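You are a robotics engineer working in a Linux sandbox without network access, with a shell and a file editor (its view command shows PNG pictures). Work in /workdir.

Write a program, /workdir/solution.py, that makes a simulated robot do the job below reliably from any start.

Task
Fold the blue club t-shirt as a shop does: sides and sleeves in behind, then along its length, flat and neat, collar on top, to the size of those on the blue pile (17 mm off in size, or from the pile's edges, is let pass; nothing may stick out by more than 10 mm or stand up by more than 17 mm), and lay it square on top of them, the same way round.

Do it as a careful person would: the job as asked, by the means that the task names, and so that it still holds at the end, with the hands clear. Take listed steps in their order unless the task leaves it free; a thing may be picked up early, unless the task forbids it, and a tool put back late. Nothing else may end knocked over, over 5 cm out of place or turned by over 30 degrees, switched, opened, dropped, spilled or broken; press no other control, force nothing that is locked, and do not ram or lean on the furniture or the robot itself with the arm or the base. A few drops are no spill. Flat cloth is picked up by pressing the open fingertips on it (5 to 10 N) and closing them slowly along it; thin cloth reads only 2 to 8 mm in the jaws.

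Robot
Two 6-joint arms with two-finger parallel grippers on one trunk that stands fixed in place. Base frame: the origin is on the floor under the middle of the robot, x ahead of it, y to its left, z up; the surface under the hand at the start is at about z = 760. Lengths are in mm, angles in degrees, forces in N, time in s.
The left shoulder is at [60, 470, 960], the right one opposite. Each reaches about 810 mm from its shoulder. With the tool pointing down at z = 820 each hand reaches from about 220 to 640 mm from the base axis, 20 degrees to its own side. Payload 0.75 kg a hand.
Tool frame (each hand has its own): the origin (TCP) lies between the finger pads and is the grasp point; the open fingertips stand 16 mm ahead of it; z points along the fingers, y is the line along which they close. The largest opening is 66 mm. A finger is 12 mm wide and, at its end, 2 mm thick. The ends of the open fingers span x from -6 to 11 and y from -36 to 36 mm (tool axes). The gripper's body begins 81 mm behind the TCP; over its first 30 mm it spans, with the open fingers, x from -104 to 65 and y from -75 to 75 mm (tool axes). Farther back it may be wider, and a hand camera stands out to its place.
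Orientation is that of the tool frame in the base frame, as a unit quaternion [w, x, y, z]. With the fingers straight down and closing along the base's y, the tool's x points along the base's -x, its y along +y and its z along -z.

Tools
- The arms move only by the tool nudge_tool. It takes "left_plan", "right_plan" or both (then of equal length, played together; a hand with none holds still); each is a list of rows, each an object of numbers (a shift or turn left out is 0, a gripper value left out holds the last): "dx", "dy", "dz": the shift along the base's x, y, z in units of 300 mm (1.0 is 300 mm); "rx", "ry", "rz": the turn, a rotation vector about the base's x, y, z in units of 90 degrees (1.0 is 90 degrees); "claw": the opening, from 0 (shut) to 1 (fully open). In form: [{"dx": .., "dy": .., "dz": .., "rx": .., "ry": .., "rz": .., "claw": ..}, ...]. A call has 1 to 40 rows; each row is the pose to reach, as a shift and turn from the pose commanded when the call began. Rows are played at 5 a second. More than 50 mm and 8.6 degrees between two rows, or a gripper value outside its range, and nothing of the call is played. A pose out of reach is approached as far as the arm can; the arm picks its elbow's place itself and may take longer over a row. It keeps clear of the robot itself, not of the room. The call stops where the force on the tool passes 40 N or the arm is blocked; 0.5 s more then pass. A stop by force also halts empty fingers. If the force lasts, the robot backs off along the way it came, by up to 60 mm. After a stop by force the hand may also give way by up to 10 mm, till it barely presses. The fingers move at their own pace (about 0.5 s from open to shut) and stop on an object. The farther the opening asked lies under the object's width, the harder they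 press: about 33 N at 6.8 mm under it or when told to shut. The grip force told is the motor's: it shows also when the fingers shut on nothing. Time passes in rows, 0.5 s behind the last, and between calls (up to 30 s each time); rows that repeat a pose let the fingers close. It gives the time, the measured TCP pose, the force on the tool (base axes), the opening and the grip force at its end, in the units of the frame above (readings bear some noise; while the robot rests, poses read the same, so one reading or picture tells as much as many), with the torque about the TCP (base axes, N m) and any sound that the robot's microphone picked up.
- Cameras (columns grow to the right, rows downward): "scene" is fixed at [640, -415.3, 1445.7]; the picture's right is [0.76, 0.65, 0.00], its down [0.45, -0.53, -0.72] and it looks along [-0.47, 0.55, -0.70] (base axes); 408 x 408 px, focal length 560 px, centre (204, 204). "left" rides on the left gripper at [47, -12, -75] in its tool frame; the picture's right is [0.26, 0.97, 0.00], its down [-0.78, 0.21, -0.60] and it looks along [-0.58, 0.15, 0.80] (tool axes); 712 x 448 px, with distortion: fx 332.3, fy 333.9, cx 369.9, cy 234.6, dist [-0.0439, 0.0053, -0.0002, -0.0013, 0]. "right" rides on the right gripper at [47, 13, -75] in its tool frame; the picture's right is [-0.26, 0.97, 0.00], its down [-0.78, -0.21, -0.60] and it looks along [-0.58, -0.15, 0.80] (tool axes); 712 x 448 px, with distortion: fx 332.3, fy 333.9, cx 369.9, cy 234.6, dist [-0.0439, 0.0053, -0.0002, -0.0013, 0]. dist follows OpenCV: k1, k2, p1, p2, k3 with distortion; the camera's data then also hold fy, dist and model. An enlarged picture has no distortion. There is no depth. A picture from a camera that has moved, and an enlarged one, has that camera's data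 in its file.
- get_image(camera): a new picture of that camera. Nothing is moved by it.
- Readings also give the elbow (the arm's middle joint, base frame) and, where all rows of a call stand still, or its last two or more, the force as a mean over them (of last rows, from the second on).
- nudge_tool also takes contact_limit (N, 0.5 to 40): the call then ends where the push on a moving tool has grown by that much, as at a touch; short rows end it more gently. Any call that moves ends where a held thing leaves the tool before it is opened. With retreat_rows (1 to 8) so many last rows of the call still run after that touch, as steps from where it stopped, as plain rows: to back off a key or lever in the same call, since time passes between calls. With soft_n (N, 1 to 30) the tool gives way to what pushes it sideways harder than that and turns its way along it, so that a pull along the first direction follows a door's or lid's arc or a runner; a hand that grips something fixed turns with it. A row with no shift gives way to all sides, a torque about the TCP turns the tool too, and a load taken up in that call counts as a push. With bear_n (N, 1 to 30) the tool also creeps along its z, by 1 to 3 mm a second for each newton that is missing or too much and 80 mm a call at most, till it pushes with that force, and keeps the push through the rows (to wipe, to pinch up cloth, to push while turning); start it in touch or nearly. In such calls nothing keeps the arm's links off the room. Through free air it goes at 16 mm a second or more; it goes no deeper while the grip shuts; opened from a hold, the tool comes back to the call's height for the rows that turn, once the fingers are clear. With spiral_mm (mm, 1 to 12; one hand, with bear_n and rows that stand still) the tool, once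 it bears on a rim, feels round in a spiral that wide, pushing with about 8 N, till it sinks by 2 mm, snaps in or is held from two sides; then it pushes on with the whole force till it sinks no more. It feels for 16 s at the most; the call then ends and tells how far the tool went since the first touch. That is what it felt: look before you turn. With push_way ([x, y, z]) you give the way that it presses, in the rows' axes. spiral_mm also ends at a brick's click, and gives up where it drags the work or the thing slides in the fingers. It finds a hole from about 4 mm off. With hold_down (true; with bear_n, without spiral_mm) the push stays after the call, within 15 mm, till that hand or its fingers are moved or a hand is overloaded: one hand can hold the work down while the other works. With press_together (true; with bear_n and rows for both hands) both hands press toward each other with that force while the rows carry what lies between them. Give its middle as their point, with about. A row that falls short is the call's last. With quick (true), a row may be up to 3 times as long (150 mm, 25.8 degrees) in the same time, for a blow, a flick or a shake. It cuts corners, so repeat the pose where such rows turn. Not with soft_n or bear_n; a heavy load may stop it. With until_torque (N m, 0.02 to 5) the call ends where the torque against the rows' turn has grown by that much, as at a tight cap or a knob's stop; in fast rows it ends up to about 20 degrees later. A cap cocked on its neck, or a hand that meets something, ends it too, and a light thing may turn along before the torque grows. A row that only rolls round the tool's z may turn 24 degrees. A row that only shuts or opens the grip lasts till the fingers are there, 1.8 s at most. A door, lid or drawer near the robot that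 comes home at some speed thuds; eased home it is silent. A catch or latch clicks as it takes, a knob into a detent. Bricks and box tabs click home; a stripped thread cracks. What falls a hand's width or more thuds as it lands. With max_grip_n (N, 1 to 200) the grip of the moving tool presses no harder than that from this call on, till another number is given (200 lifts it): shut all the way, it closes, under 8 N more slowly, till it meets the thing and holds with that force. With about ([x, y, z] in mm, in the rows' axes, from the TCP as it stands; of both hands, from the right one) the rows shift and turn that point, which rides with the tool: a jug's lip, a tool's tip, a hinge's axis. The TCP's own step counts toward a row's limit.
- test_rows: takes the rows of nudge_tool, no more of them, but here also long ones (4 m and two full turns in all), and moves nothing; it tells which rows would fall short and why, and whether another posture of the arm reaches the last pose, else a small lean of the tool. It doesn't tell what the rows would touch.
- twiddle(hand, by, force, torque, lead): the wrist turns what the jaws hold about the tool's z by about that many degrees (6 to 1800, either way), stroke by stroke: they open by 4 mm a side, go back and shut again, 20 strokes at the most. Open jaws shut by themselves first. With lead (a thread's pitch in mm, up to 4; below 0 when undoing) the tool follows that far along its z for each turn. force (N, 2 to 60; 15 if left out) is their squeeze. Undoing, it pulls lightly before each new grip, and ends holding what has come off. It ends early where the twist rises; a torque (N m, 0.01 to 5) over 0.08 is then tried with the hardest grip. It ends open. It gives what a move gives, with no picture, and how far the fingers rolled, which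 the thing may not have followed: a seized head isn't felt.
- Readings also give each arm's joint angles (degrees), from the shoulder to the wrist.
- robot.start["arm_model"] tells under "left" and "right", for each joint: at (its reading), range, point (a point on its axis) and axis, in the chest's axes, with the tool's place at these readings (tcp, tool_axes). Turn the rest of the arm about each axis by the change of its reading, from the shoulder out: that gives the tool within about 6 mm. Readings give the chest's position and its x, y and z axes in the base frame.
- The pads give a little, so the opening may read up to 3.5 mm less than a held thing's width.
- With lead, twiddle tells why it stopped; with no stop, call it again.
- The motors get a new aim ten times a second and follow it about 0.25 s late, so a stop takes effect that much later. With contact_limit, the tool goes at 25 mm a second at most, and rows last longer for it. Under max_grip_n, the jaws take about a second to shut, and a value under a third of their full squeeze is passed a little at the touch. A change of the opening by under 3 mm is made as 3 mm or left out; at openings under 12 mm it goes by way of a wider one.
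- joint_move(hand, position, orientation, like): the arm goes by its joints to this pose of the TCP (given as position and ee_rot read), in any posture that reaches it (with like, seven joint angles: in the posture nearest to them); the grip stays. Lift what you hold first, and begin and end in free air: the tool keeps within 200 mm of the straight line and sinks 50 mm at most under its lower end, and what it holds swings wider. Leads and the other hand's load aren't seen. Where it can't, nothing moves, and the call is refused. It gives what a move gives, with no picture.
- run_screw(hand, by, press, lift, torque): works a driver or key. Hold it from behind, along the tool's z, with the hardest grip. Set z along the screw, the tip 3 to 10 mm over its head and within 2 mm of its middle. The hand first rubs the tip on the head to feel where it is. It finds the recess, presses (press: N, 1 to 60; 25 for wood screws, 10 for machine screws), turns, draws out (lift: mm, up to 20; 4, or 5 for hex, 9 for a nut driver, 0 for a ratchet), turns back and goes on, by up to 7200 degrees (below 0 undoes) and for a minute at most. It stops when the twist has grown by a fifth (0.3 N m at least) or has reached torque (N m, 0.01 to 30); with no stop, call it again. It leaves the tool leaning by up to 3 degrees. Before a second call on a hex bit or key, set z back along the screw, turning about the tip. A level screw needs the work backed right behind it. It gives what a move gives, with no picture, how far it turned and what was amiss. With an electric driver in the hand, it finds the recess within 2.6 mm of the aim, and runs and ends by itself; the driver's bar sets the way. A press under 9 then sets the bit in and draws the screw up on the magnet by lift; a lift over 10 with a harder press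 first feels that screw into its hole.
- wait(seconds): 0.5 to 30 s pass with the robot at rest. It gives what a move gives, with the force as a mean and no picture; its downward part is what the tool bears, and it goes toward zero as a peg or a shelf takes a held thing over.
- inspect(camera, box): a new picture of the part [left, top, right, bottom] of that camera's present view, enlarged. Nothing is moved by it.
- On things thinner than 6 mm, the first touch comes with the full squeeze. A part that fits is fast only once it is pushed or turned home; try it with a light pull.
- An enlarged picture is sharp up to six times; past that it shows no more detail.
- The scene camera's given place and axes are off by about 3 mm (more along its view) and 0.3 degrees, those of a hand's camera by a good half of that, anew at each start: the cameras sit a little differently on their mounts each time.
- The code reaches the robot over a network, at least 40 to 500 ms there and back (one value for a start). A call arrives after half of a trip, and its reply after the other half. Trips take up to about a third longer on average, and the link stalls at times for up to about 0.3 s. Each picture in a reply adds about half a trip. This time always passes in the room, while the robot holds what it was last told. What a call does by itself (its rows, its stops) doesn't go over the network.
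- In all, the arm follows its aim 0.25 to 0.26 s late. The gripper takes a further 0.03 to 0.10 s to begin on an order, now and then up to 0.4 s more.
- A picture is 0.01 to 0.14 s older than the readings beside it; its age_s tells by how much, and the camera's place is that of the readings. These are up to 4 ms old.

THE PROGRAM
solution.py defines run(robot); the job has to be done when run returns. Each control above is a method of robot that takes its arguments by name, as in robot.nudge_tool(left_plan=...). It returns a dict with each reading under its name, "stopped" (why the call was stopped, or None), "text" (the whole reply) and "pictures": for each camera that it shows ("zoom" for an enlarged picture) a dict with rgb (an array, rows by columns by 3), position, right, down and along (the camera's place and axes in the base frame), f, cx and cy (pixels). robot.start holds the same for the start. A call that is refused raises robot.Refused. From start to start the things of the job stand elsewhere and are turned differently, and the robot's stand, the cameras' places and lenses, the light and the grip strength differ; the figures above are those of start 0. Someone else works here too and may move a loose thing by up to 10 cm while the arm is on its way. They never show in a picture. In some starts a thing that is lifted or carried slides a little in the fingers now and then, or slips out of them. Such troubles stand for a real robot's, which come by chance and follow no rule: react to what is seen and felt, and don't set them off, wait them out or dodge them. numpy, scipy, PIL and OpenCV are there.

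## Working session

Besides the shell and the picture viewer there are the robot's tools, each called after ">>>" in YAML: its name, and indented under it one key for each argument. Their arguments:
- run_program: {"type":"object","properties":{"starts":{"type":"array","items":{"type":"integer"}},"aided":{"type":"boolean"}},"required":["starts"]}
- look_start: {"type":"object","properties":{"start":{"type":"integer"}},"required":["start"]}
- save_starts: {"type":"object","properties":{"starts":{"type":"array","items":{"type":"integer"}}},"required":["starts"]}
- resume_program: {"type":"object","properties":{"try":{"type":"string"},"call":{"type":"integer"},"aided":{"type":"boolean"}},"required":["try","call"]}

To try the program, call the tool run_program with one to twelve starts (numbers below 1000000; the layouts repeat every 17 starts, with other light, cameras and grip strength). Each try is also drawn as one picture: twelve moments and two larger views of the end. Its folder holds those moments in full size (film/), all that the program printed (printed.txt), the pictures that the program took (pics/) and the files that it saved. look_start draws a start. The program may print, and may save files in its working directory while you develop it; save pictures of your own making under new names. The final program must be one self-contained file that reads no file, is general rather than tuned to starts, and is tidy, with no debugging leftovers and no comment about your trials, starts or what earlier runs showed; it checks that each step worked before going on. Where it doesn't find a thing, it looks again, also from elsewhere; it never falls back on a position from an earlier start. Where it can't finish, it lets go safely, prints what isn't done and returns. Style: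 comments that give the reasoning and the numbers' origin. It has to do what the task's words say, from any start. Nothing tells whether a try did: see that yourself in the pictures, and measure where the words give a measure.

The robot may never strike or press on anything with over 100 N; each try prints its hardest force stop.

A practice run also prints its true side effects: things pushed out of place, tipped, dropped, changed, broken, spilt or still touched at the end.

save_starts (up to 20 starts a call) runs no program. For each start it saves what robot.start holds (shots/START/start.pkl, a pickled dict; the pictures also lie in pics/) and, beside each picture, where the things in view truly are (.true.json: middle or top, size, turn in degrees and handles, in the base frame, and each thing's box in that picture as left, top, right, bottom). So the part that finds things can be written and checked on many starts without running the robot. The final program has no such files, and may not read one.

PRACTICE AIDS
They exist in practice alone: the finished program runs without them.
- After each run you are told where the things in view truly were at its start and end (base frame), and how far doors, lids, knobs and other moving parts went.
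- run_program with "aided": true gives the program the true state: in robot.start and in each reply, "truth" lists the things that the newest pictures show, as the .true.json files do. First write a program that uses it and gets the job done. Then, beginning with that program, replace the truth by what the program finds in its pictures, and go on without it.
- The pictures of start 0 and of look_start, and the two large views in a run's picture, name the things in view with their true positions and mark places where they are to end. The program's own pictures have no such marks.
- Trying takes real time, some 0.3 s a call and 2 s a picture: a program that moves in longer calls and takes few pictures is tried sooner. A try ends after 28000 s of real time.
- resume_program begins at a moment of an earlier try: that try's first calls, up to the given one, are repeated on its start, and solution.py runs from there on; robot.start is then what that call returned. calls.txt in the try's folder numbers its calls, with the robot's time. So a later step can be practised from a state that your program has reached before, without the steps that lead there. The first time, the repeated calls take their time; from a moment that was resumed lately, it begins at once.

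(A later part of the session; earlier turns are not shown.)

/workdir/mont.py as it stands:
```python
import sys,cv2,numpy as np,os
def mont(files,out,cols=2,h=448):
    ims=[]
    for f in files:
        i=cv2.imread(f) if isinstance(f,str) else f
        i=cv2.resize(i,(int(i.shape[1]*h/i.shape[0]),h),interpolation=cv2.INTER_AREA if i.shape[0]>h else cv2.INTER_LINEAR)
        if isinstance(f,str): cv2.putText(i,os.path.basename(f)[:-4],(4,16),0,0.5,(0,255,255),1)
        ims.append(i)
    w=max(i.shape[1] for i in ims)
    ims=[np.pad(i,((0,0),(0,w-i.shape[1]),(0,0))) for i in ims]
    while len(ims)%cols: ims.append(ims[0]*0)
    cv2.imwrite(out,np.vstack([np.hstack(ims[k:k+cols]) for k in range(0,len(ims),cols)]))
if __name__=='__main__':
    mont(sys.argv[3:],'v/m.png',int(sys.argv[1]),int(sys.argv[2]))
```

```bash
cd /workdir && cat src/dbg.py xlib.py; cat st.sh; ls runs | tail -15; ./st.sh 048
```

```text
import pickle, time, os
np.set_printoptions(precision=1, suppress=True, linewidth=160)
_LOG = dict(n=0, t0=time.time(), truth=None, clock=0)
class Spy:
    def __init__(s, robot):
        s._r = robot; s.start = robot.start; s.Refused = robot.Refused; s.calls = 0
        _LOG['truth'] = robot.start.get('truth')
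    def __getattr__(s, name):
        fn = getattr(s._r, name)
        def call(**kw):
            t = time.time(); r = fn(**kw); s.calls += 1; _LOG['calls'] = _LOG.get('calls', 0) + 1
            if r.get('truth'): _LOG['truth'] = r['truth'] + [t for t in _LOG['truth'] or [] if t['name'] not in [u['name'] for u in r['truth']]]
            if 'left_position' in r:
                _LOG['clock'] = r['clock']
                hs = [h for h in HANDS if h + '_plan' in kw] or HANDS
                extra = [l for l in r['text'].split('\n') if not l.startswith(('left_', 'right_', 'chest', 'clock', 'left joints', 'right joints'))]
                opts = {k: v for k, v in kw.items() if not k.endswith('_plan')}
                print(f"   #{_LOG['calls']} t={r['clock']} real={time.time()-t:.0f} n={len(kw.get(hs[0]+'_plan', []))} {opts or ''}",
                      *[f"{h[0]}:{r[h+'_position']} w={r[h+'_grip_width']} F={r[h+'_ft_force']}" for h in hs], ' | '.join(extra)[:260], *([r[h+'_joint angles'] for h in hs] if 'out of reach' in r['text'] else []))
            return r
        return call
def shirt_truth():
    for t in _LOG['truth'] or []:
        if t['name'].startswith('blue'): return t
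def save_state(name, obj):
    pickle.dump((obj, _LOG.get('calls', 0)), open(name + '.pkl', 'wb'))
def save_top(name, views, marks=(), height=0.0):
    im, _ = top_view(views, height)
    im = np.ascontiguousarray(im[..., ::-1])
    for k, p in enumerate(marks):
        c = tuple(np.int32(np.round(to_cells(p))))
        cv2.circle(im, c, 3, [(0,255,0),(0,255,255),(255,0,255),(255,255,0),(255,255,255)][k % 5], -1)
    im = np.ascontiguousarray(im[::-1, ::-1])
    for y in range(-700, 700, 100): cv2.putText(im, str(y), (int(999 - (y + 810) / CELL) - 12, 515), 0, 0.35, (255, 255, 255), 1)
    for x in range(200, 900, 100): cv2.putText(im, str(x), (200, int(519 - (x - 150) / CELL) + 4), 0, 0.35, (255, 255, 255), 1)
    cv2.imwrite(name + '.png', im[40:, 195:930])

def dump_rig(rig, name='state', **extra):
    d = dict(sum=rig.map.sum, weight=rig.map.weight, model=_LOG['model'], calls=_LOG.get('calls', 0), extra=extra,
             arms={h: dict(a.__dict__, aim=a.aim.__dict__) for h, a in rig.arms.items()})
    pickle.dump(d, open(name + '.pkl', 'wb')); print('state', name, 'after call', d['calls'])
def new_rig(robot, path=None):
    robot = Spy(robot)
    if path is None:
        _LOG['model'] = {k: robot.start[k] for k in ('arm_model', 'chest position')}
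        return Rig(robot)
    d = pickle.load(open(path, 'rb'))
    _LOG['model'] = d['model']; _LOG['calls'] = d['calls']
    st = dict(robot.start)
    if 'left_position' not in st: st = dict(robot.wait(seconds=0.5))
    st.update(d['model']); robot.start = st
    rig = Rig(robot)
    rig.map = TableMap.__new__(TableMap); rig.map.sum, rig.map.weight = d['sum'], d['weight']
    for h, a in d['arms'].items():
        if isinstance(a, dict): rig.arms[h].__dict__.update(a); rig.arms[h].aim = Pose(**a['aim'])
        else: rig.arms[h].sightings, rig.arms[h].moves, rig.arms[h].aim = a[0], a[1], Pose(*a[2])
    rig.extra = d['extra']
    return rig
def dump_views(name, views, **extra):
    pickle.dump(([v.__dict__ for v in views], _LOG['truth'], extra), open(name + '.views', 'wb'))
def start_no():
    import re
    m = re.search(r'start(\d+)', os.getcwd()); return int(m.group(1)) if m else -1
import builtins
_F = open('log.txt', 'a', buffering=1) if os.path.basename(os.getcwd()) != 'workdir' else None
def print(*a, **k): builtins.print(*a, **k, file=_F)
def pile_truth():
    T=sorted([t for t in _LOG['truth'] or [] if t['name'].startswith('folded')],key=lambda t:-t['centre'][2])
    return [(np.array(t['centre'][:2]),t['yaw']+90,t['tilt'],t['centre'][2]) for t in T]
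def snapshot(b,name,marks=(),lines=(),state=True):
    """top picture + views + resumable state"""
    s=b.sight; t=shirt_truth(); name='%04d_%s'%(_LOG['clock'],name)
    tm=(t['own_corners']+[t['neck']]) if t else []
    if t: print(name,'truth',np.array(tm).tolist(),'top',t['top_z'],'open',t['lies_open'])
    im,_=top_view(s.views,6); im=np.ascontiguousarray(im[...,::-1])
    for c in cv2.findContours(s.cloth.astype(np.uint8),cv2.RETR_EXTERNAL,cv2.CHAIN_APPROX_SIMPLE)[0]: cv2.polylines(im,[c],True,(0,255,255),1)
    for l in lines: cv2.polylines(im,[np.int32(np.round(to_cells(np.array(l))))],True,(255,0,255),1)
    for k,p in enumerate(tm): cv2.circle(im,tuple(np.int32(np.round(to_cells(np.array(p))))),3,[(0,255,0),(0,255,255),(255,0,255),(255,255,0),(255,255,255)][k%5],-1)
    for p in marks: cv2.drawMarker(im,tuple(np.int32(np.round(to_cells(np.array(p))))),(0,0,255),cv2.MARKER_CROSS,9,2)
    r0=int((b.edge-70-150)/CELL); im=np.ascontiguousarray(im[r0:r0+400,110:760][::-1,::-1])
    cv2.putText(im,f"{start_no()} {name} e={b.edge:.0f} t={_LOG['clock']:.0f}",(4,392),0,0.6,(0,255,255),1)
    cv2.imwrite(name+'.png',im)
    dump_views(name,s.views,edge=b.edge,pile=(b.pile.origin,b.pile.angle))
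    if state:
        rig=b.rig
        d=dict(sum=rig.map.sum,weight=rig.map.weight,model=_LOG['model'],calls=_LOG.get('calls',0),edge=b.edge,more=dict(loaded=b.loaded,home=b.home,lines=b.lines),pile=(b.pile.origin,b.pile.angle),views=[v.__dict__ for v in s.views],truth=_LOG['truth'],
               arms={h:dict(a.__dict__,aim=a.aim.__dict__,pile=None) for h,a in rig.arms.items()})
        pickle.dump(d,open(name+'.pkl','wb')); print('state',name,'after call',d['calls'])
def new_bench(robot,path=None,cls=None):
    robot=Spy(robot); cls=cls or Bench
    if path is None:
        _LOG['model']={k:robot.start[k] for k in ('arm_model','chest position')}
        b=cls(robot); b.look_round(); return b
    d=pickle.load(open(path,'rb')); _LOG['model']=d['model']; _LOG['calls']=d['calls']; _LOG['truth']=d['truth']
    st=dict(robot.start)
    if 'left_position' not in st: st=dict(robot.wait(seconds=0.5))
    st.update(d['model']); robot.start=st
    b=cls.__new__(cls); b.rig=rig=Rig(robot); b.edge=d['edge']; b.loaded=False; b.__dict__.update(d.get('more',{})); _LOG['clock']=rig.clock=st['clock']
    rig.map=TableMap.__new__(TableMap); rig.map.sum,rig.map.weight=d['sum'],d['weight']
    for h,a in d['arms'].items(): rig.arms[h].__dict__.update(a); rig.arms[h].aim=Pose(**a['aim'])
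    b.set_pile(Frame(*d['pile'])); V=[]
    for x in d['views']: v=View.__new__(View); v.__dict__.update(x); V.append(v)
    b.sight=Sight(V,b.pile)
    return b
def zoom(b,name,p,half=230):
    v=View(b.rig.robot.start['pictures']['scene'],'scene') if 'scene' in b.rig.robot.start.get('pictures',{}) else View(b.rig.robot.get_image(camera='scene')['pictures']['scene'],'scene')
    c=v.project(np.array(p,float)); r=half*560/norm(np.array(p)-v.place)
    c=np.clip(c,r,408-r) if r<204 else np.array([204,204]); r=min(r,204)
    im=b.rig.robot.inspect(camera='scene',box=[int(c[0]-r),int(c[1]-r),int(c[0]+r),int(c[1]+r)])['pictures']['zoom']['rgb']
    im=np.ascontiguousarray(np.asarray(im)[...,::-1]); cv2.putText(im,f"{start_no()} {name}",(4,im.shape[0]-8),0,0.8,(0,255,255),2); cv2.imwrite('z_'+name+'.png',im)
def dbg_hang(b,name,p=None,half=170):
    if p is None: p=np.mean([b.rig.pose(h).tip for h in HANDS],0); p[2]=(p[2]+TABLE_Z+20)/2
    name='%04d_%s'%(_LOG['clock'],name); zoom(b,name,p,half)
    t=shirt_truth()
    if t: print(name,'own',np.array(t['own_corners']+[t['neck']]).astype(int).tolist(),'top',t['top_z'],'w',[b.rig.arms[h].opening for h in HANDS])
def dbg_trouble(e):
    print('TROUBLE t=%d'%_LOG['clock'],repr(e))
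    if not isinstance(e,Trouble):
        import traceback; print(traceback.format_exc())
def shirt_report(b,name):
    t=shirt_truth()
    if not t: return
    F=Frame(*pile_truth()[0][:2])
    print(name,'pile',pile_truth(),'seen',pose_of(b.pile),'home',b.home); print(name,'corners',F.local(np.array(t['corners'])).round().tolist(),'own',F.local(np.array(t['own_corners'])).round().tolist(),'neck',F.local(np.array(t['neck'])),'top',t['top_z']-802)
def exam_report(b,V):
    name='%04d_exam'%_LOG['clock']; dump_views(name,V,edge=b.edge,pile=(b.pile.origin,b.pile.angle)); F=b.pile; top=-1
    try:
        S=Stacked(V,F); top=S.height
        print('EXAM',name,'reach',S.reach,'tags',S.tags,'h',S.height,'cork',S.cork,'askew',S.askew and round(S.askew,1),'far',[round(S.farthest(w)) for w in SIDES],'located',[int(v.located) for v in V])
    except Trouble as e: print('EXAM',name,e)
    t=shirt_truth(); shirt_report(b,name)
    if t: F=Frame(*pile_truth()[0][:2]); top=t['top_z']-802
    im,_=top_view(V[:2],62); im=np.ascontiguousarray(im[...,::-1])
    M=np.float32([to_cells(F((150,150))),to_cells(F((150,-150))),to_cells(F((-150,150)))])
    im=cv2.warpAffine(im,cv2.getAffineTransform(M,np.float32([(0,0),(450,0),(0,450)])),(450,450),flags=cv2.INTER_CUBIC)
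    cv2.rectangle(im,(int(1.5*(150-94.5)),int(1.5*(150-114.5))),(int(1.5*(150+94.5)),int(1.5*(150+114.5))),(0,255,255),1)
    cv2.putText(im,f"{start_no()} {name} top={top:.0f}",(4,442),0,0.6,(0,255,255),2)
    c=at(b.pile.origin,55); R=[]
    for v in (V[2],V[4]):
        a=unit(c-v.place); r=unit(np.cross(a,UP)); dn=np.cross(a,r); X,Y=np.meshgrid(np.linspace(-170,170,450),np.linspace(-85,85,225))
        R.append(cv2.remap(v.rgb,np.float32(v.project(c+X[...,None]*r+Y[...,None]*dn)),None,cv2.INTER_CUBIC)[...,::-1])
    cv2.imwrite(name+'.png',np.hstack([im,np.vstack(R)]))
    if len(V)==5 and b.rig.map is not None: snapshot(b,'onpile')
#!/bin/bash
cd /workdir; date; for d in $(ls -d runs/$1_start* | sort -V); do echo "${d#runs/}: $(grep -h '^[a-z0-9_]* truth\|^TROUBLE\|^EXAM\|^Not done\|^home corners' $d/log.txt | grep -v onpile | sed 's/ truth.*//; s/ corners.*//; s/^EXAM //; s/ reach.*//; s/^TROUBLE t=[0-9]* Trouble//; s/^0*//' | cut -c1-90 | tr '\n' ' ')"; echo; done
045_start1
046_start1
047_start1
048_start17
048_start19
048_start20
048_start21
048_start22
048_start23
048_start24
048_start26
048_start29
048_start30
048_start32
048_start33
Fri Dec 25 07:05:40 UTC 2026
048_start17: 59_line 95_line 133_open 185_turn 217_strip 257_packet 304_ready 371_exam ('the shirt stands up by 19 mm') 389_trouble 419_exam ('the shirt stands up by 19 mm') 437_trouble 471_off 521_line 551_line 593_open ('the shirt has not come to lie flat') Not done: the shirt does not lie folded on the pile as asked (the shirt has not come to li home 

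048_start19: 49_line 80_line 112_open 152_line 182_line 216_open 262_turn 290_strip 322_packet 387_ready 444_exam ('the shirt stands up by 21 mm') 460_trouble 483_exam ('the shirt stands up by 21 mm') 499_trouble 554_off 601_line 626_line 658_open ('the shirt has not come to lie flat') Not done: the shirt does not lie folded on the pile as asked (the shirt has not come to li home 

048_start20: 49_line 81_line 113_open 146_open 246_turn 285_turn 332_turn 367_line 396_line 427_open 465_line 494_line 530_open 571_turn ('the shirt has not come to lie flat') Not done: the shirt does not lie folded on the pile as asked (the shirt has not come to li home 

048_start21: 55_line 84_line 121_open 158_line 186_line 223_open 296_turn 345_turn 385_turn 436_turn 463_strip 496_packet 535_ready 588_exam ('the shirt stands up by 27 mm') 604_trouble 628_exam ('the shirt stands up by 27 mm') Not done: the shirt does not lie folded on the pile as asked (the shirt stands up by 27 mm home 

048_start22: 53_line 87_line 126_open 163_open 240_turn 286_turn 333_turn 360_strip 444_packet 517_ready 576_exam ('the shirt stands up by 21 mm') 594_trouble 620_exam ('the shirt stands up by 21 mm') Not done: the shirt does not lie folded on the pile as asked (the shirt stands up by 21 mm home 

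048_start23: 53_line 86_line 123_open 177_turn 208_strip 242_packet 284_ready 342_exam home 

048_start24: 53_line 86_line 127_open 164_line 194_line 229_open 265_line 297_line 331_open 377_turn 414_line ('the cloth has slipped from the right hand') 455_trouble 486_line 518_line 555_open 593_line 621_line 652_open ('the shirt has not come to lie flat') Not done: the shirt does not lie folded on the pile as asked (the shirt has not come to li home 

048_start26: 48_line 74_line 105_open 139_line 170_line 201_open 243_turn 307_line 337_line 367_open 405_line 435_open 476_turn 520_turn 544_strip 574_packet 614_ready 670_exam ('the shirt stands up by 27 mm') 686_trouble 709_exam ('the shirt stands up by 27 mm') Not done: the shirt does not lie folded on the pile as asked (the shirt stands up by 27 mm home 

048_start29: 51_line 83_line 123_open 177_turn 205_strip ('the fingers got no hold of the cloth') 298_trouble ('the fingers got no hold of the cloth') 387_trouble 418_line 446_line 472_open 505_line 537_line 570_open ('the shirt has not come to lie flat') Not done: the shirt does not lie folded on the pile as asked (the shirt has not come to li home 

048_start30: 50_line 77_line 108_open 143_open 184_turn 217_line 246_line 278_open 318_line 352_open 399_turn 424_strip 455_packet 519_ready 580_exam ("the shirt's print does not lie as the pile's does") 596_trouble 625_exam ("the shirt's print does not lie as the pile's does") Not done: the shirt does not lie folded on the pile as asked (the shirt's print does not l Not done: the pile is not back in its place (the pile is not in view). 

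048_start32: 56_line 93_line 128_open 164_line 196_line 229_open 269_turn 317_turn 347_strip 382_packet 465_ready ("the folded shirt is not of the pile's size") 485_trouble ("the folded shirt is not of the pile's size") 506_trouble 536_line 567_line 603_open ('the shirt has not come to lie flat') Not done: the shirt does not lie folded on the pile as asked (the shirt has not come to li home 

048_start33: 56_line 88_line 123_open 159_open 204_turn 250_turn 330_turn 372_turn 419_turn 464_turn ('the shirt has not come to lie flat') 484_trouble 516_line 553_open 595_turn ('the shirt has not come to lie flat') Not done: the shirt does not lie folded on the pile as asked (the shirt has not come to li home 
```

```bash
cd /workdir && python3 mont.py 2 450 $(for s in 17 19 21 22 23 26 30; do ls runs/048_start$s/*_exam.png | head -1; done); grep -v '^   #' runs/048_start30/log.txt | tail -50 | cut -c1-260
```

```text
0625_exam corners [[-79.0, -94.0], [106.0, -80.0], [101.0, 91.0], [-111.0, 58.0]] own [[52.0, 19.0], [53.0, -53.0], [20.0, 37.0], [71.0, 22.0]] neck [112.4  -1.6] top 49.0
0625_onpile truth [[543.0, 160.0, 803.0], [530.0, 89.0, 807.0], [515.0, 183.0, 819.0], [562.0, 159.0, 813.0], [598.0, 128.0, 802.0]] top 851.0 open 0.26
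state 0625_onpile after call 271
square up: the shirt's print does not lie as the pile's does
TROUBLE t=625 Trouble("the shirt's print does not lie as the pile's does")
Not done: the shirt does not lie folded on the pile as asked (the shirt's print does not lie as the pile's does).
DBG low True [340.4 174.6 816.1] 9.7 0.6
DBG low True [344.  171.3 787.4] 9.7 0.0
DBG low True [415.4 173.8 766.7] 9.7 -0.1
DBG low False [477.7 178.5 766.3] 9.7 -0.1
DBG pushed 0.0 90.0 -21.599999999999998 [582.  117.  -30.3] done 1.0
DBG loaded misfit 3.7
DBG pile [578.3 122.6 -30.3] [(array([580., 126.]), -34.0, 0, 791.0), (array([585., 130.]), -27.0, 0, 770.0)]
DBG low True [507.6   6.7 812.9] 3.0 12.3
DBG low True [504.4   9.2 778.4] 3.0 11.5
DBG low True [570.3  79.8 772.9] 3.0 12.5
DBG low True [627.  181.9 771.9] 3.0 11.9
DBG low True [634.1 265.5 772.1] 3.0 8.5
DBG pushed 90.0 230.0 55.199999999999996 [589.3 352.4  24.9] done 1.0
DBG loaded misfit 6.5
DBG pile None [(array([708., 371.]), -34.0, 0, 791.0), (array([684., 314.]), -35.0, 0, 770.0)]
DBG loaded misfit 5.8
DBG pile [599.9 258.1  36.9] [(array([708., 371.]), -34.0, 0, 791.0), (array([684., 314.]), -35.0, 0, 770.0)]
DBG low True [670.1 153.9 810.8] 3.0 10.8
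DBG low True [675.3 155.1 782.8] 3.0 11.1
DBG low True [631.9 201.9 773. ] 3.0 7.9
DBG low True [606.5 254.8 775.1] 3.0 5.2
DBG pushed 90.0 90.0 0.0 [546.  330.1  36.9] done 1.0
DBG loaded misfit 6.6
DBG pile None [(array([708., 379.]), -39.0, 0, 791.0), (array([679., 323.]), -40.0, 0, 770.0)]
DBG loaded misfit 6.0
DBG pile [518.9 216.1  30.9] [(array([708., 379.]), -39.0, 0, 791.0), (array([679., 323.]), -40.0, 0, 770.0)]
DBG low True [580.2 101.6 814.4] 3.0 7.6
DBG low True [582.3 106.5 780.5] 3.0 7.4
DBG low True [530.3 172.3 772.4] 3.0 2.4
DBG low True [497.4 221.2 760.8] 3.0 -0.1
DBG pushed 90.0 110.0 -19.799999999999997 [479.6 318.8  11.1] done 1.0
DBG loaded misfit 7.0
DBG pile None [(array([708., 379.]), -39.0, 0, 791.0), (array([679., 323.]), -40.0, 0, 770.0)]
DBG loaded misfit 6.2
DBG pile None [(array([708., 379.]), -39.0, 0, 791.0), (array([679., 323.]), -40.0, 0, 770.0)]
DBG loaded misfit 6.8
DBG pile None [(array([708., 379.]), -39.0, 0, 791.0), (array([679., 323.]), -40.0, 0, 770.0)]
DBG loaded misfit 7.1
DBG pile None [(array([708., 379.]), -39.0, 0, 791.0), (array([679., 323.]), -40.0, 0, 770.0)]
DBG loaded misfit 6.2
DBG pile None [(array([708., 379.]), -39.0, 0, 791.0), (array([679., 323.]), -40.0, 0, 770.0)]
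DBG loaded misfit 6.8
DBG pile None [(array([708., 379.]), -39.0, 0, 791.0), (array([679., 323.]), -40.0, 0, 770.0)]
Not done: the pile is not back in its place (the pile is not in view).
```

View /workdir/v/m.png

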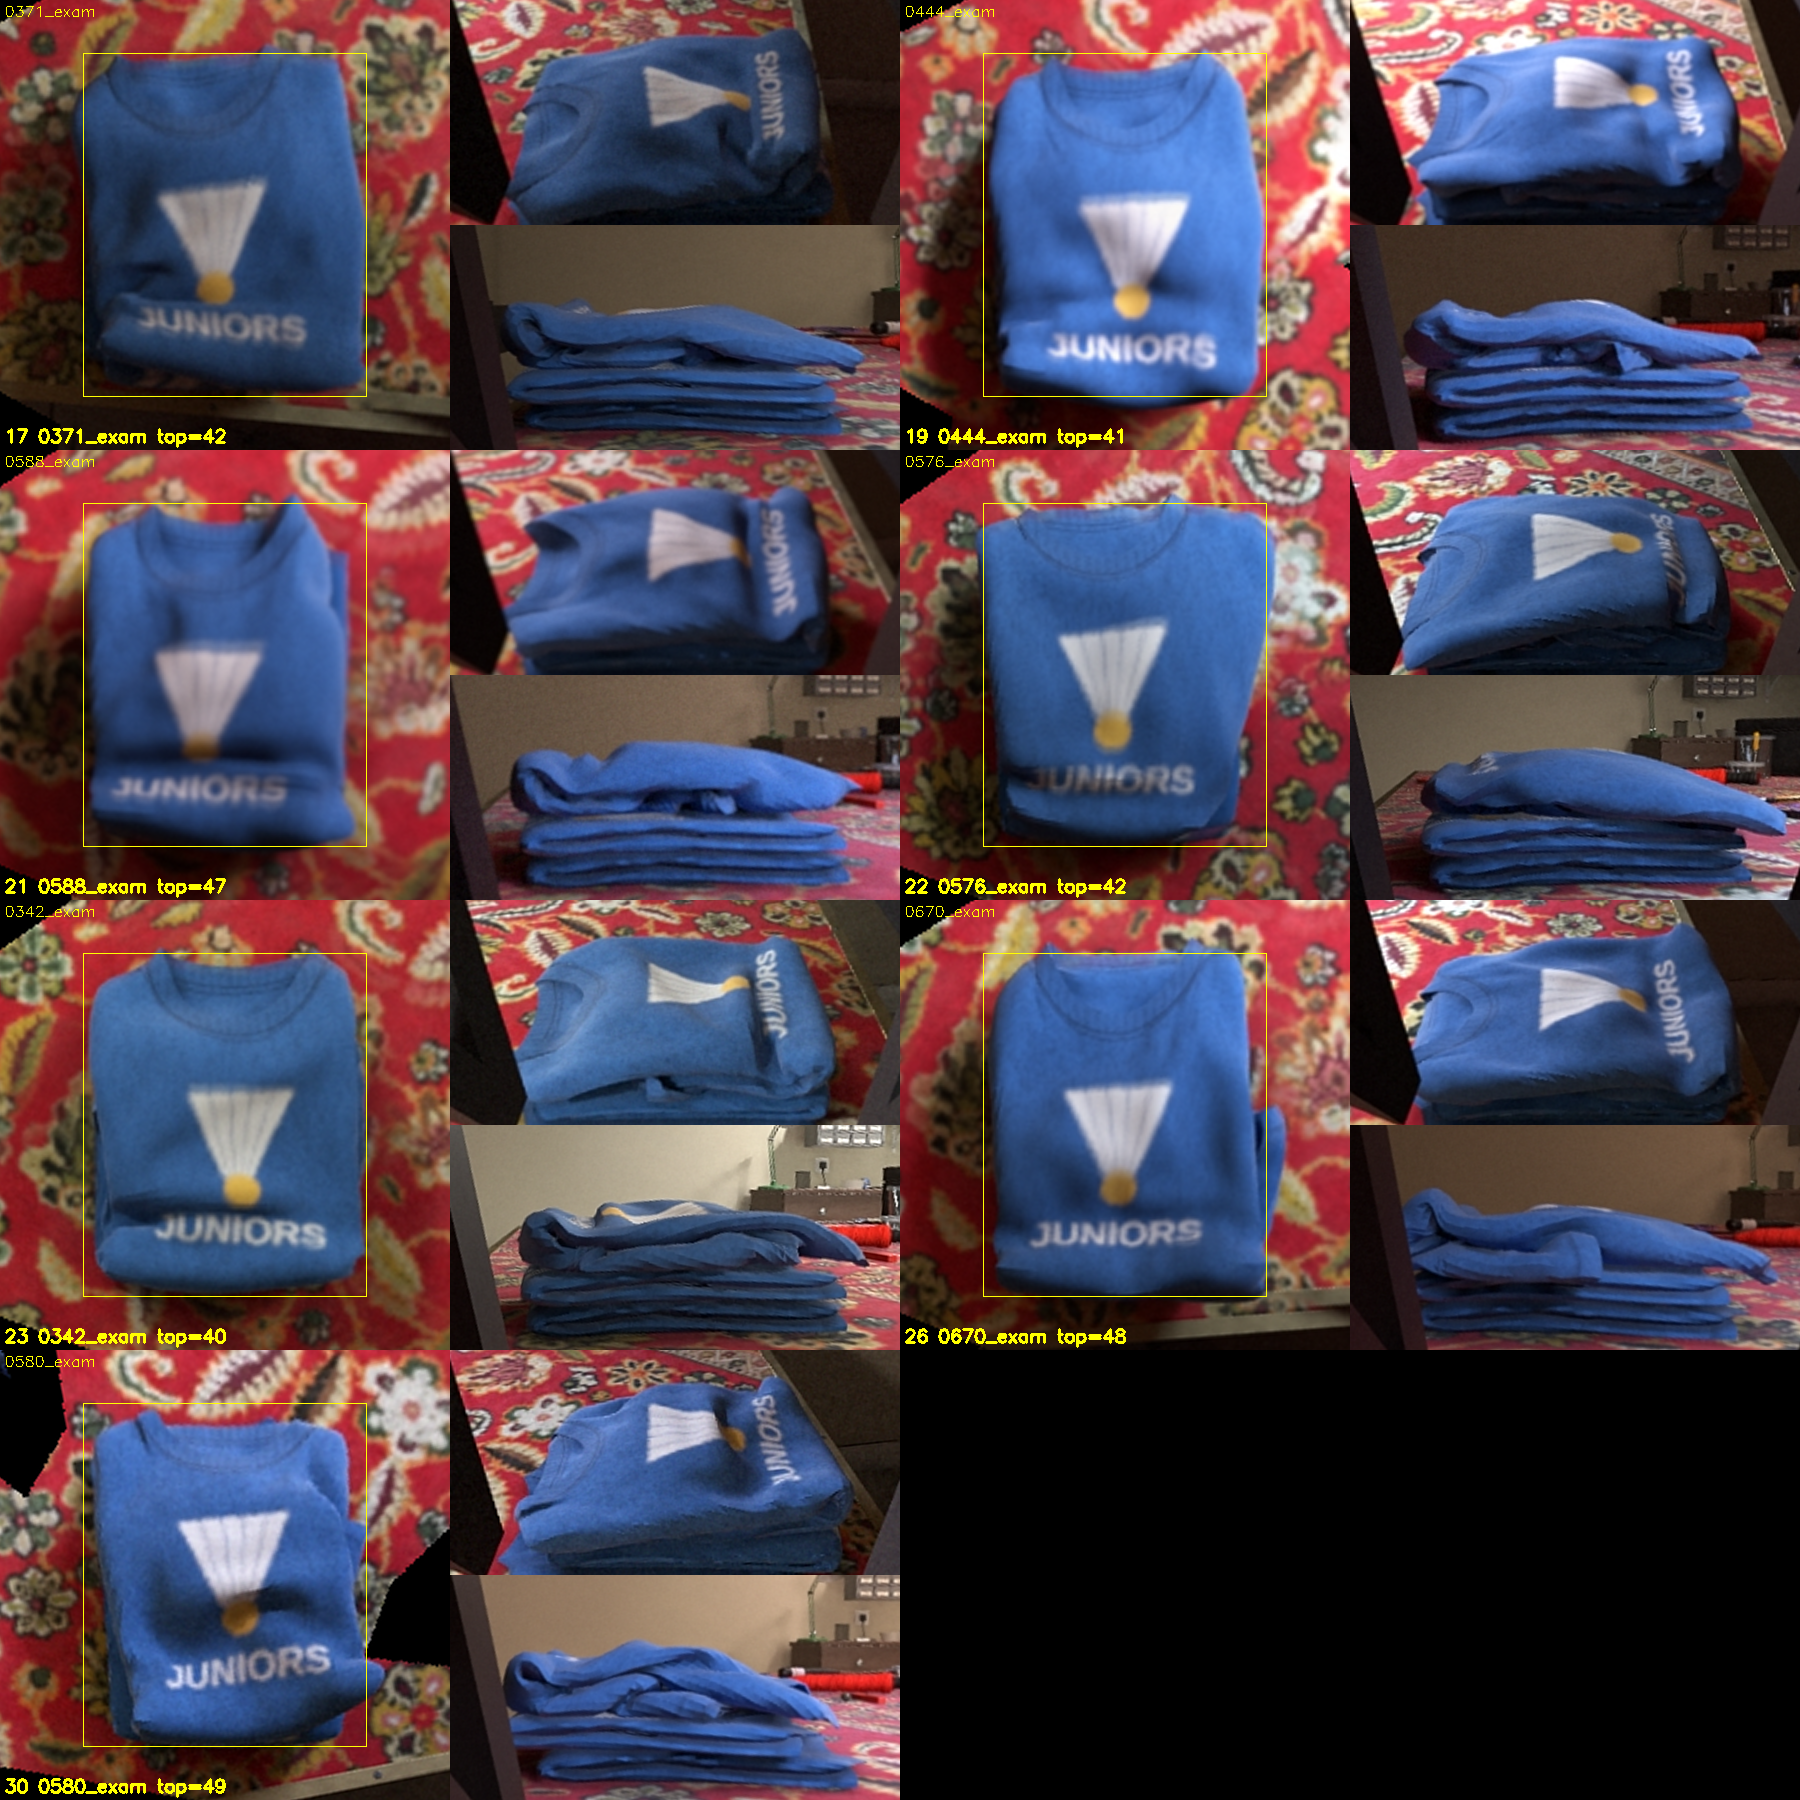

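```bash
cd /workdir && for r in 042 048; do for d in runs/${r}_start*; do echo "$d: $(grep -h '^[0-9a-z_]*\(turn\|strip\|packet\|onpile\)[0-9]* truth' $d/log.txt | sed 's/ truth.*top//; s/ open.*//' | tail -5 | tr '\n' ' ')"; done; done; python3 crop.py '*_strip' 048 0 260 -450 50 1.3 3 17 19 21 22 23 26 29 30 32
```

```text
runs/042_start0: b1_turn 795.0 strip 797.0 packet 805.0 
runs/042_start1: b1_turn 788.0 strip 807.0 packet 806.0 
runs/042_start10: b3_turn 790.0 strip 795.0 packet 805.0 
runs/042_start11: b1_turn 796.0 b2_turn 791.0 b3_turn 807.0 strip 808.0 packet 800.0 
runs/042_start13: b1_turn 792.0 strip 803.0 packet 802.0 
runs/042_start14: b1_turn 795.0 strip 795.0 packet 798.0 
runs/042_start15: b2_turn 794.0 
runs/042_start2: b3_turn 781.0 b4_turn 800.0 b5_turn 790.0 b6_turn 790.0 b7_turn 791.0 
runs/042_start3: 
runs/042_start4: b2_turn 787.0 b3_turn 783.0 strip 794.0 packet 799.0 
runs/042_start6: b2_turn 799.0 b3_turn 789.0 b4_turn 792.0 strip 801.0 packet 804.0 
runs/042_start8: b1_turn 785.0 strip 792.0 packet 801.0 
runs/048_start17: 0185_turn 787.0 0217_strip 792.0 0257_packet 801.0 0371_onpile 844.0 0419_onpile 844.0 
runs/048_start19: 0262_turn 785.0 0290_strip 806.0 0322_packet 809.0 0444_onpile 843.0 0483_onpile 843.0 
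runs/048_start20: 0246_turn 794.0 0285_turn 788.0 0332_turn 803.0 0571_turn 799.0 
runs/048_start21: 0436_turn 793.0 0463_strip 798.0 0496_packet 808.0 0588_onpile 849.0 0628_onpile 849.0 
runs/048_start22: 0333_turn 784.0 0360_strip 796.0 0444_packet 813.0 0576_onpile 844.0 0620_onpile 844.0 
runs/048_start23: 0177_turn 795.0 0208_strip 795.0 0242_packet 813.0 0342_onpile 842.0 
runs/048_start24: 0377_turn 800.0 
runs/048_start26: 0520_turn 791.0 0544_strip 796.0 0574_packet 803.0 0670_onpile 850.0 0709_onpile 850.0 
runs/048_start29: 0177_turn 800.0 0205_strip 803.0 
runs/048_start30: 0399_turn 794.0 0424_strip 795.0 0455_packet 804.0 0580_onpile 851.0 0625_onpile 851.0 
runs/048_start32: 0269_turn 780.0 0317_turn 796.0 0347_strip 796.0 0382_packet 806.0 
runs/048_start33: 0330_turn 811.0 0372_turn 795.0 0419_turn 798.0 0464_turn 786.0 0595_turn 785.0 
```

View /workdir/v/m.png

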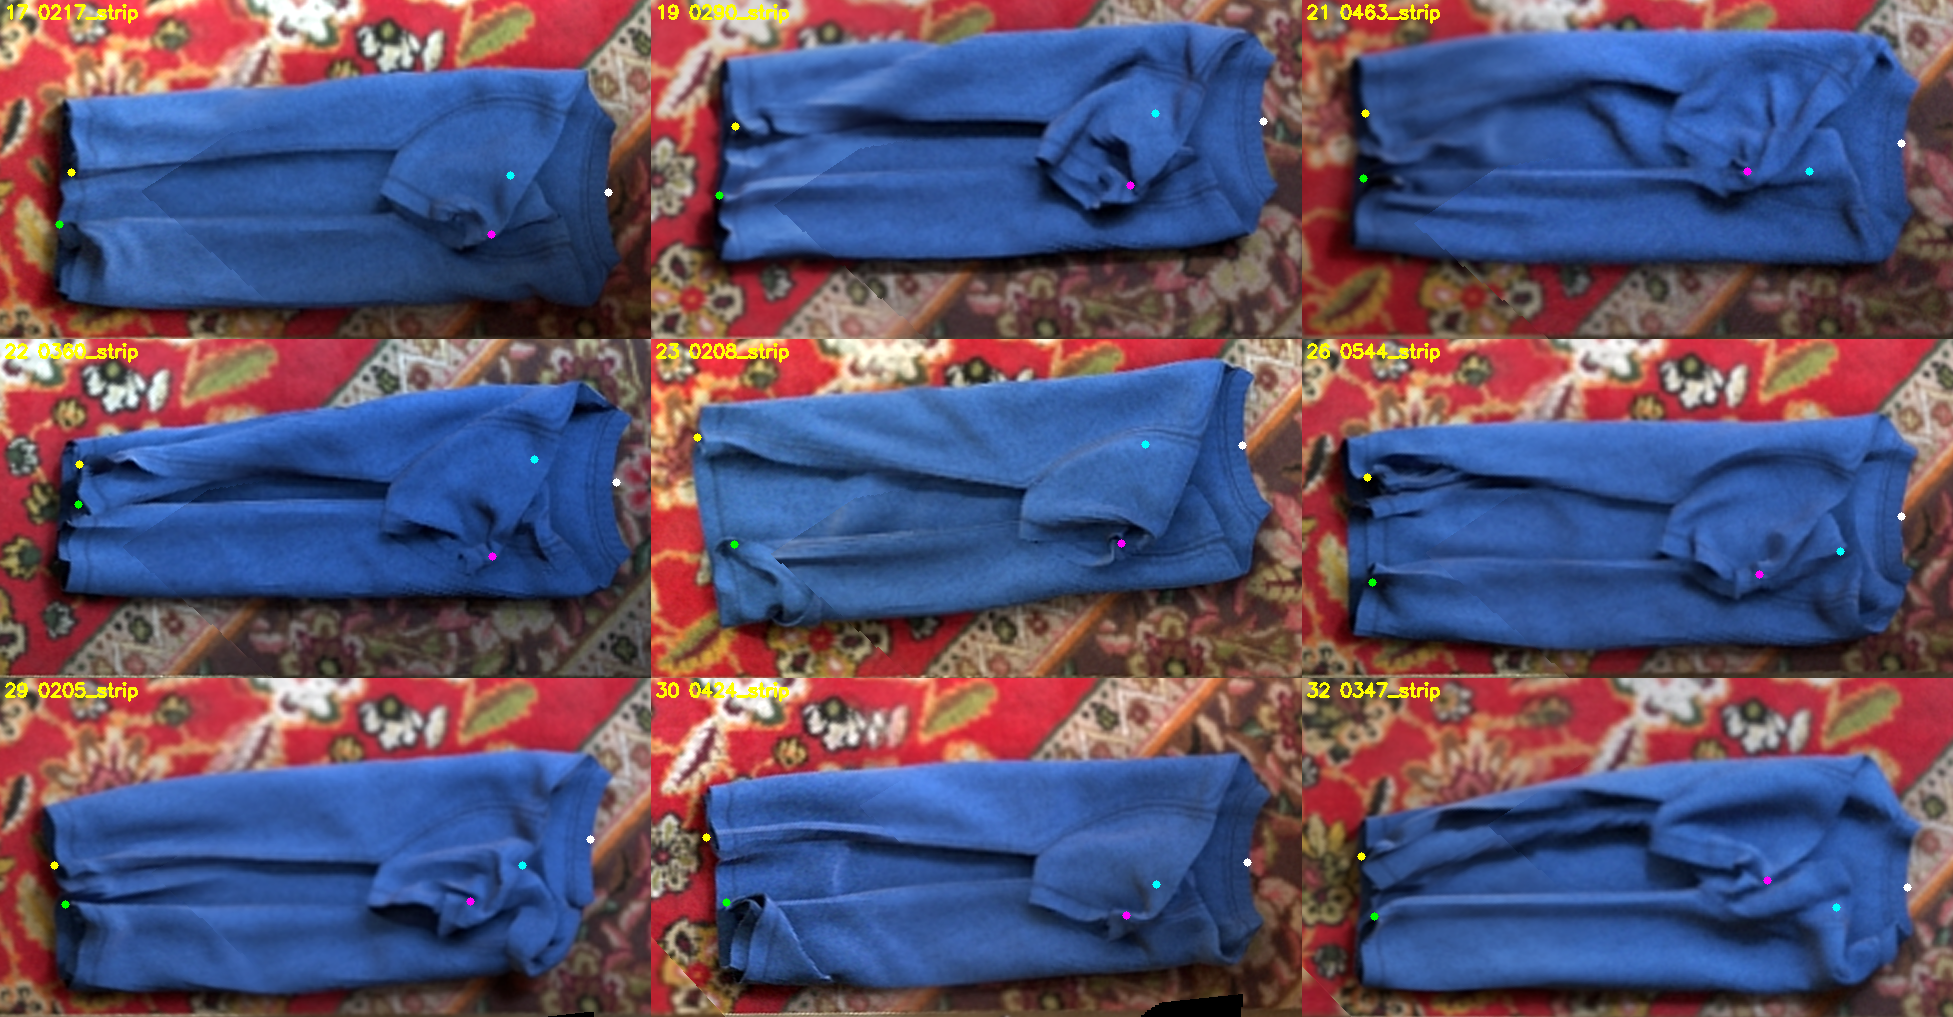

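```bash
cd /workdir && for d in runs/048_start*; do echo "== $d"; grep -h 'DBG half\|DBG side hold\|_turn truth\|DBG far' $d/log.txt | sed 's/ truth.*top/ top/' | uniq | cut -c1-150; done
```

```text
== runs/048_start17
DBG side hold [ 24.4 342.5] [121.7 185.7] [ 12. 364.]
0185_turn top 787.0 open 0.71
DBG half 2.7 False [394.7  -2.5] 270 [85.5 79.4] 4
DBG far hold [ 15.3 306.8] [140.4 244.2] fold [ 90.5 109.6]
== runs/048_start19
DBG side hold [ 11.2 344.6] [134.5 184.7] [ 12. 364.]
0262_turn top 785.0 open 0.74
DBG half 2.4 False [390.2  -8.5] 270 [93.5 91.9] 4
DBG far hold [ 20.1 296.8] [147.9 238.5] fold [82.5 97.1]
== runs/048_start20
DBG side hold [ 46.7 345. ] [139.8 182.6] [ 12.  350.3]
0246_turn top 794.0 open 0.8
DBG side hold [ 13.9 342. ] [ 64.3 182.9] [ 12. 364.]
0285_turn top 788.0 open 0.94
DBG side hold [  6.7 345.1] [151.1 182.3] [ 12. 364.]
0332_turn top 803.0 open 0.73
DBG half 4.1 False [426.    4.1] 267 [112.2  88.7] 3
DBG side hold [ 19.2 345.7] [122.  182.4] [ 12. 364.]
0571_turn top 799.0 open 0.75
== runs/048_start21
DBG side hold [ 32.2 343.6] [127.3 183.2] [ 12.  363.5]
0296_turn top 788.0 open 0.88
DBG side hold [ 19. 344.] [151.9 180.9] [ 12. 364.]
0345_turn top 795.0 open 0.71
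DBG half 3.3 False [407.1  -0.7] 266 [105.8  86. ] 3
DBG side hold [ 19.6 343. ] [137.3 184.1] [ 12. 364.]
0385_turn top 793.0 open 0.87
DBG side hold [ 23.6 344.3] [158.8 182.5] [ 12. 364.]
0436_turn top 793.0 open 0.71
DBG half 3.7 False [391.    5.8] 267 [93.  76.8] 4
DBG far hold [ 25.9 285.4] [150.7 232.3] fold [ 83.  112.2]
== runs/048_start22
DBG side hold [ 37.2 343.1] [139.  182.7] [ 12.  357.9]
0240_turn top 791.0 open 0.83
DBG side hold [ 11.3 345.4] [101.9 182.1] [ 12. 364.]
0286_turn top 792.0 open 0.93
DBG side hold [  9.3 345.1] [152.6 181.5] [ 12. 364.]
0333_turn top 784.0 open 0.73
DBG half 3.5 False [386.8 -13.2] 269 [92.8 88.9] 3
DBG far hold [  7.7 298.9] [146.9 236.9] fold [ 83.2 100.1]
== runs/048_start23
DBG side hold [ 18.3 344.3] [125.7 182.5] [ 12. 364.]
0177_turn top 795.0 open 0.72
DBG half 4.0 False [359.3   0.8] 277 [77.9 97.9] 7
DBG far hold [ 12.2 317.4] [125.2 232.1] fold [98.1 91.1]
== runs/048_start24
DBG side hold [103.7 342.3] [204.4 179.9] [ 12.  290.5]
0377_turn top 800.0 open 0.68
DBG half 7.1 False [393.7  24.9] 270 [110.4  81.8] 31
== runs/048_start26
DBG side hold [ 45.3 346. ] [153.6 184.4] [ 12.  352.7]
0243_turn top 788.0 open 0.85
DBG side hold [ 27.3 345.7] [139.9 182.5] [ 12. 364.]
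0476_turn top 783.0 open 0.89
DBG side hold [ 17.3 345.3] [109.1 182.7] [ 12. 364.]
0520_turn top 791.0 open 0.72
DBG half 3.3 False [402.    7.1] 270 [85.2 88.5] 4
DBG far hold [ 19.6 297.9] [138.6 230.6] fold [ 90.8 100.5]
== runs/048_start29
DBG side hold [  7.6 343.5] [119.8 183.5] [ 12. 364.]
0177_turn top 800.0 open 0.72
DBG half 4.1 False [383.5   3.3] 275 [87.1 89.9] 4
DBG far hold [  5.7 310.8] [141.  232.6] fold [88.9 99.1]
== runs/048_start30
DBG side hold [ 96.8 343.9] [203.9 185.3] [ 12. 299.]
0184_turn top 794.0 open 0.78
DBG side hold [ 11.2 346.1] [124.9 184.9] [ 12. 364.]
0399_turn top 794.0 open 0.7
DBG half 3.0 False [431.7  -4.2] 272 [77.7 79.9] 6
DBG far hold [  9.8 309.4] [139.1 240.9] fold [ 98.3 109.1]
== runs/048_start32
DBG side hold [ 37.3 342.7] [138.2 187.8] [ 12.  357.4]
0269_turn top 780.0 open 0.89
DBG side hold [ 10.4 345.8] [124.2 182.9] [ 12. 364.]
0317_turn top 796.0 open 0.69
DBG half 3.9 False [454.2   2. ] 266 [92.5 70.6] 4
DBG far hold [  6.6 290.6] [150.  230.9] fold [ 83.5 118.4]
== runs/048_start33
DBG side hold [ 58.5 344.7] [165.1 180.2] [ 12.  338.2]
0204_turn top 784.0 open 0.85
DBG side hold [  8.  344.2] [ 93.  184.7] [ 12. 364.]
0250_turn top 791.0 open 0.93
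DBG side hold [  2.4 343.3] [134.2 185.8] [ 12. 364.]
0330_turn top 811.0 open 0.67
DBG half 5.6 False [379.3   6.1] 275 [63.6 82.3] 4
DBG side hold [ 59.2 344. ] [158.3 183.7] [ 12.  336.8]
0372_turn top 795.0 open 0.89
DBG side hold [  0.2 343.6] [120.4 183.6] [ 12. 364.]
0419_turn top 798.0 open 0.73
DBG half 3.0 False [418.7  -2.7] 267 [107.2  83.8] 9
DBG side hold [ 18.7 345. ] [159.  182.6] [ 12. 364.]
0464_turn top 786.0 open 0.89
DBG side hold [ 13.4 345.3] [133.6 182.3] [ 12. 364.]
0595_turn top 785.0 open 0.9
```

```bash
cd /workdir && python3 mont.py 5 330 $(ls runs/048_start{20,21,22,24,26,30,32,33}/*_turn.png)
```

```text
(no output)
```

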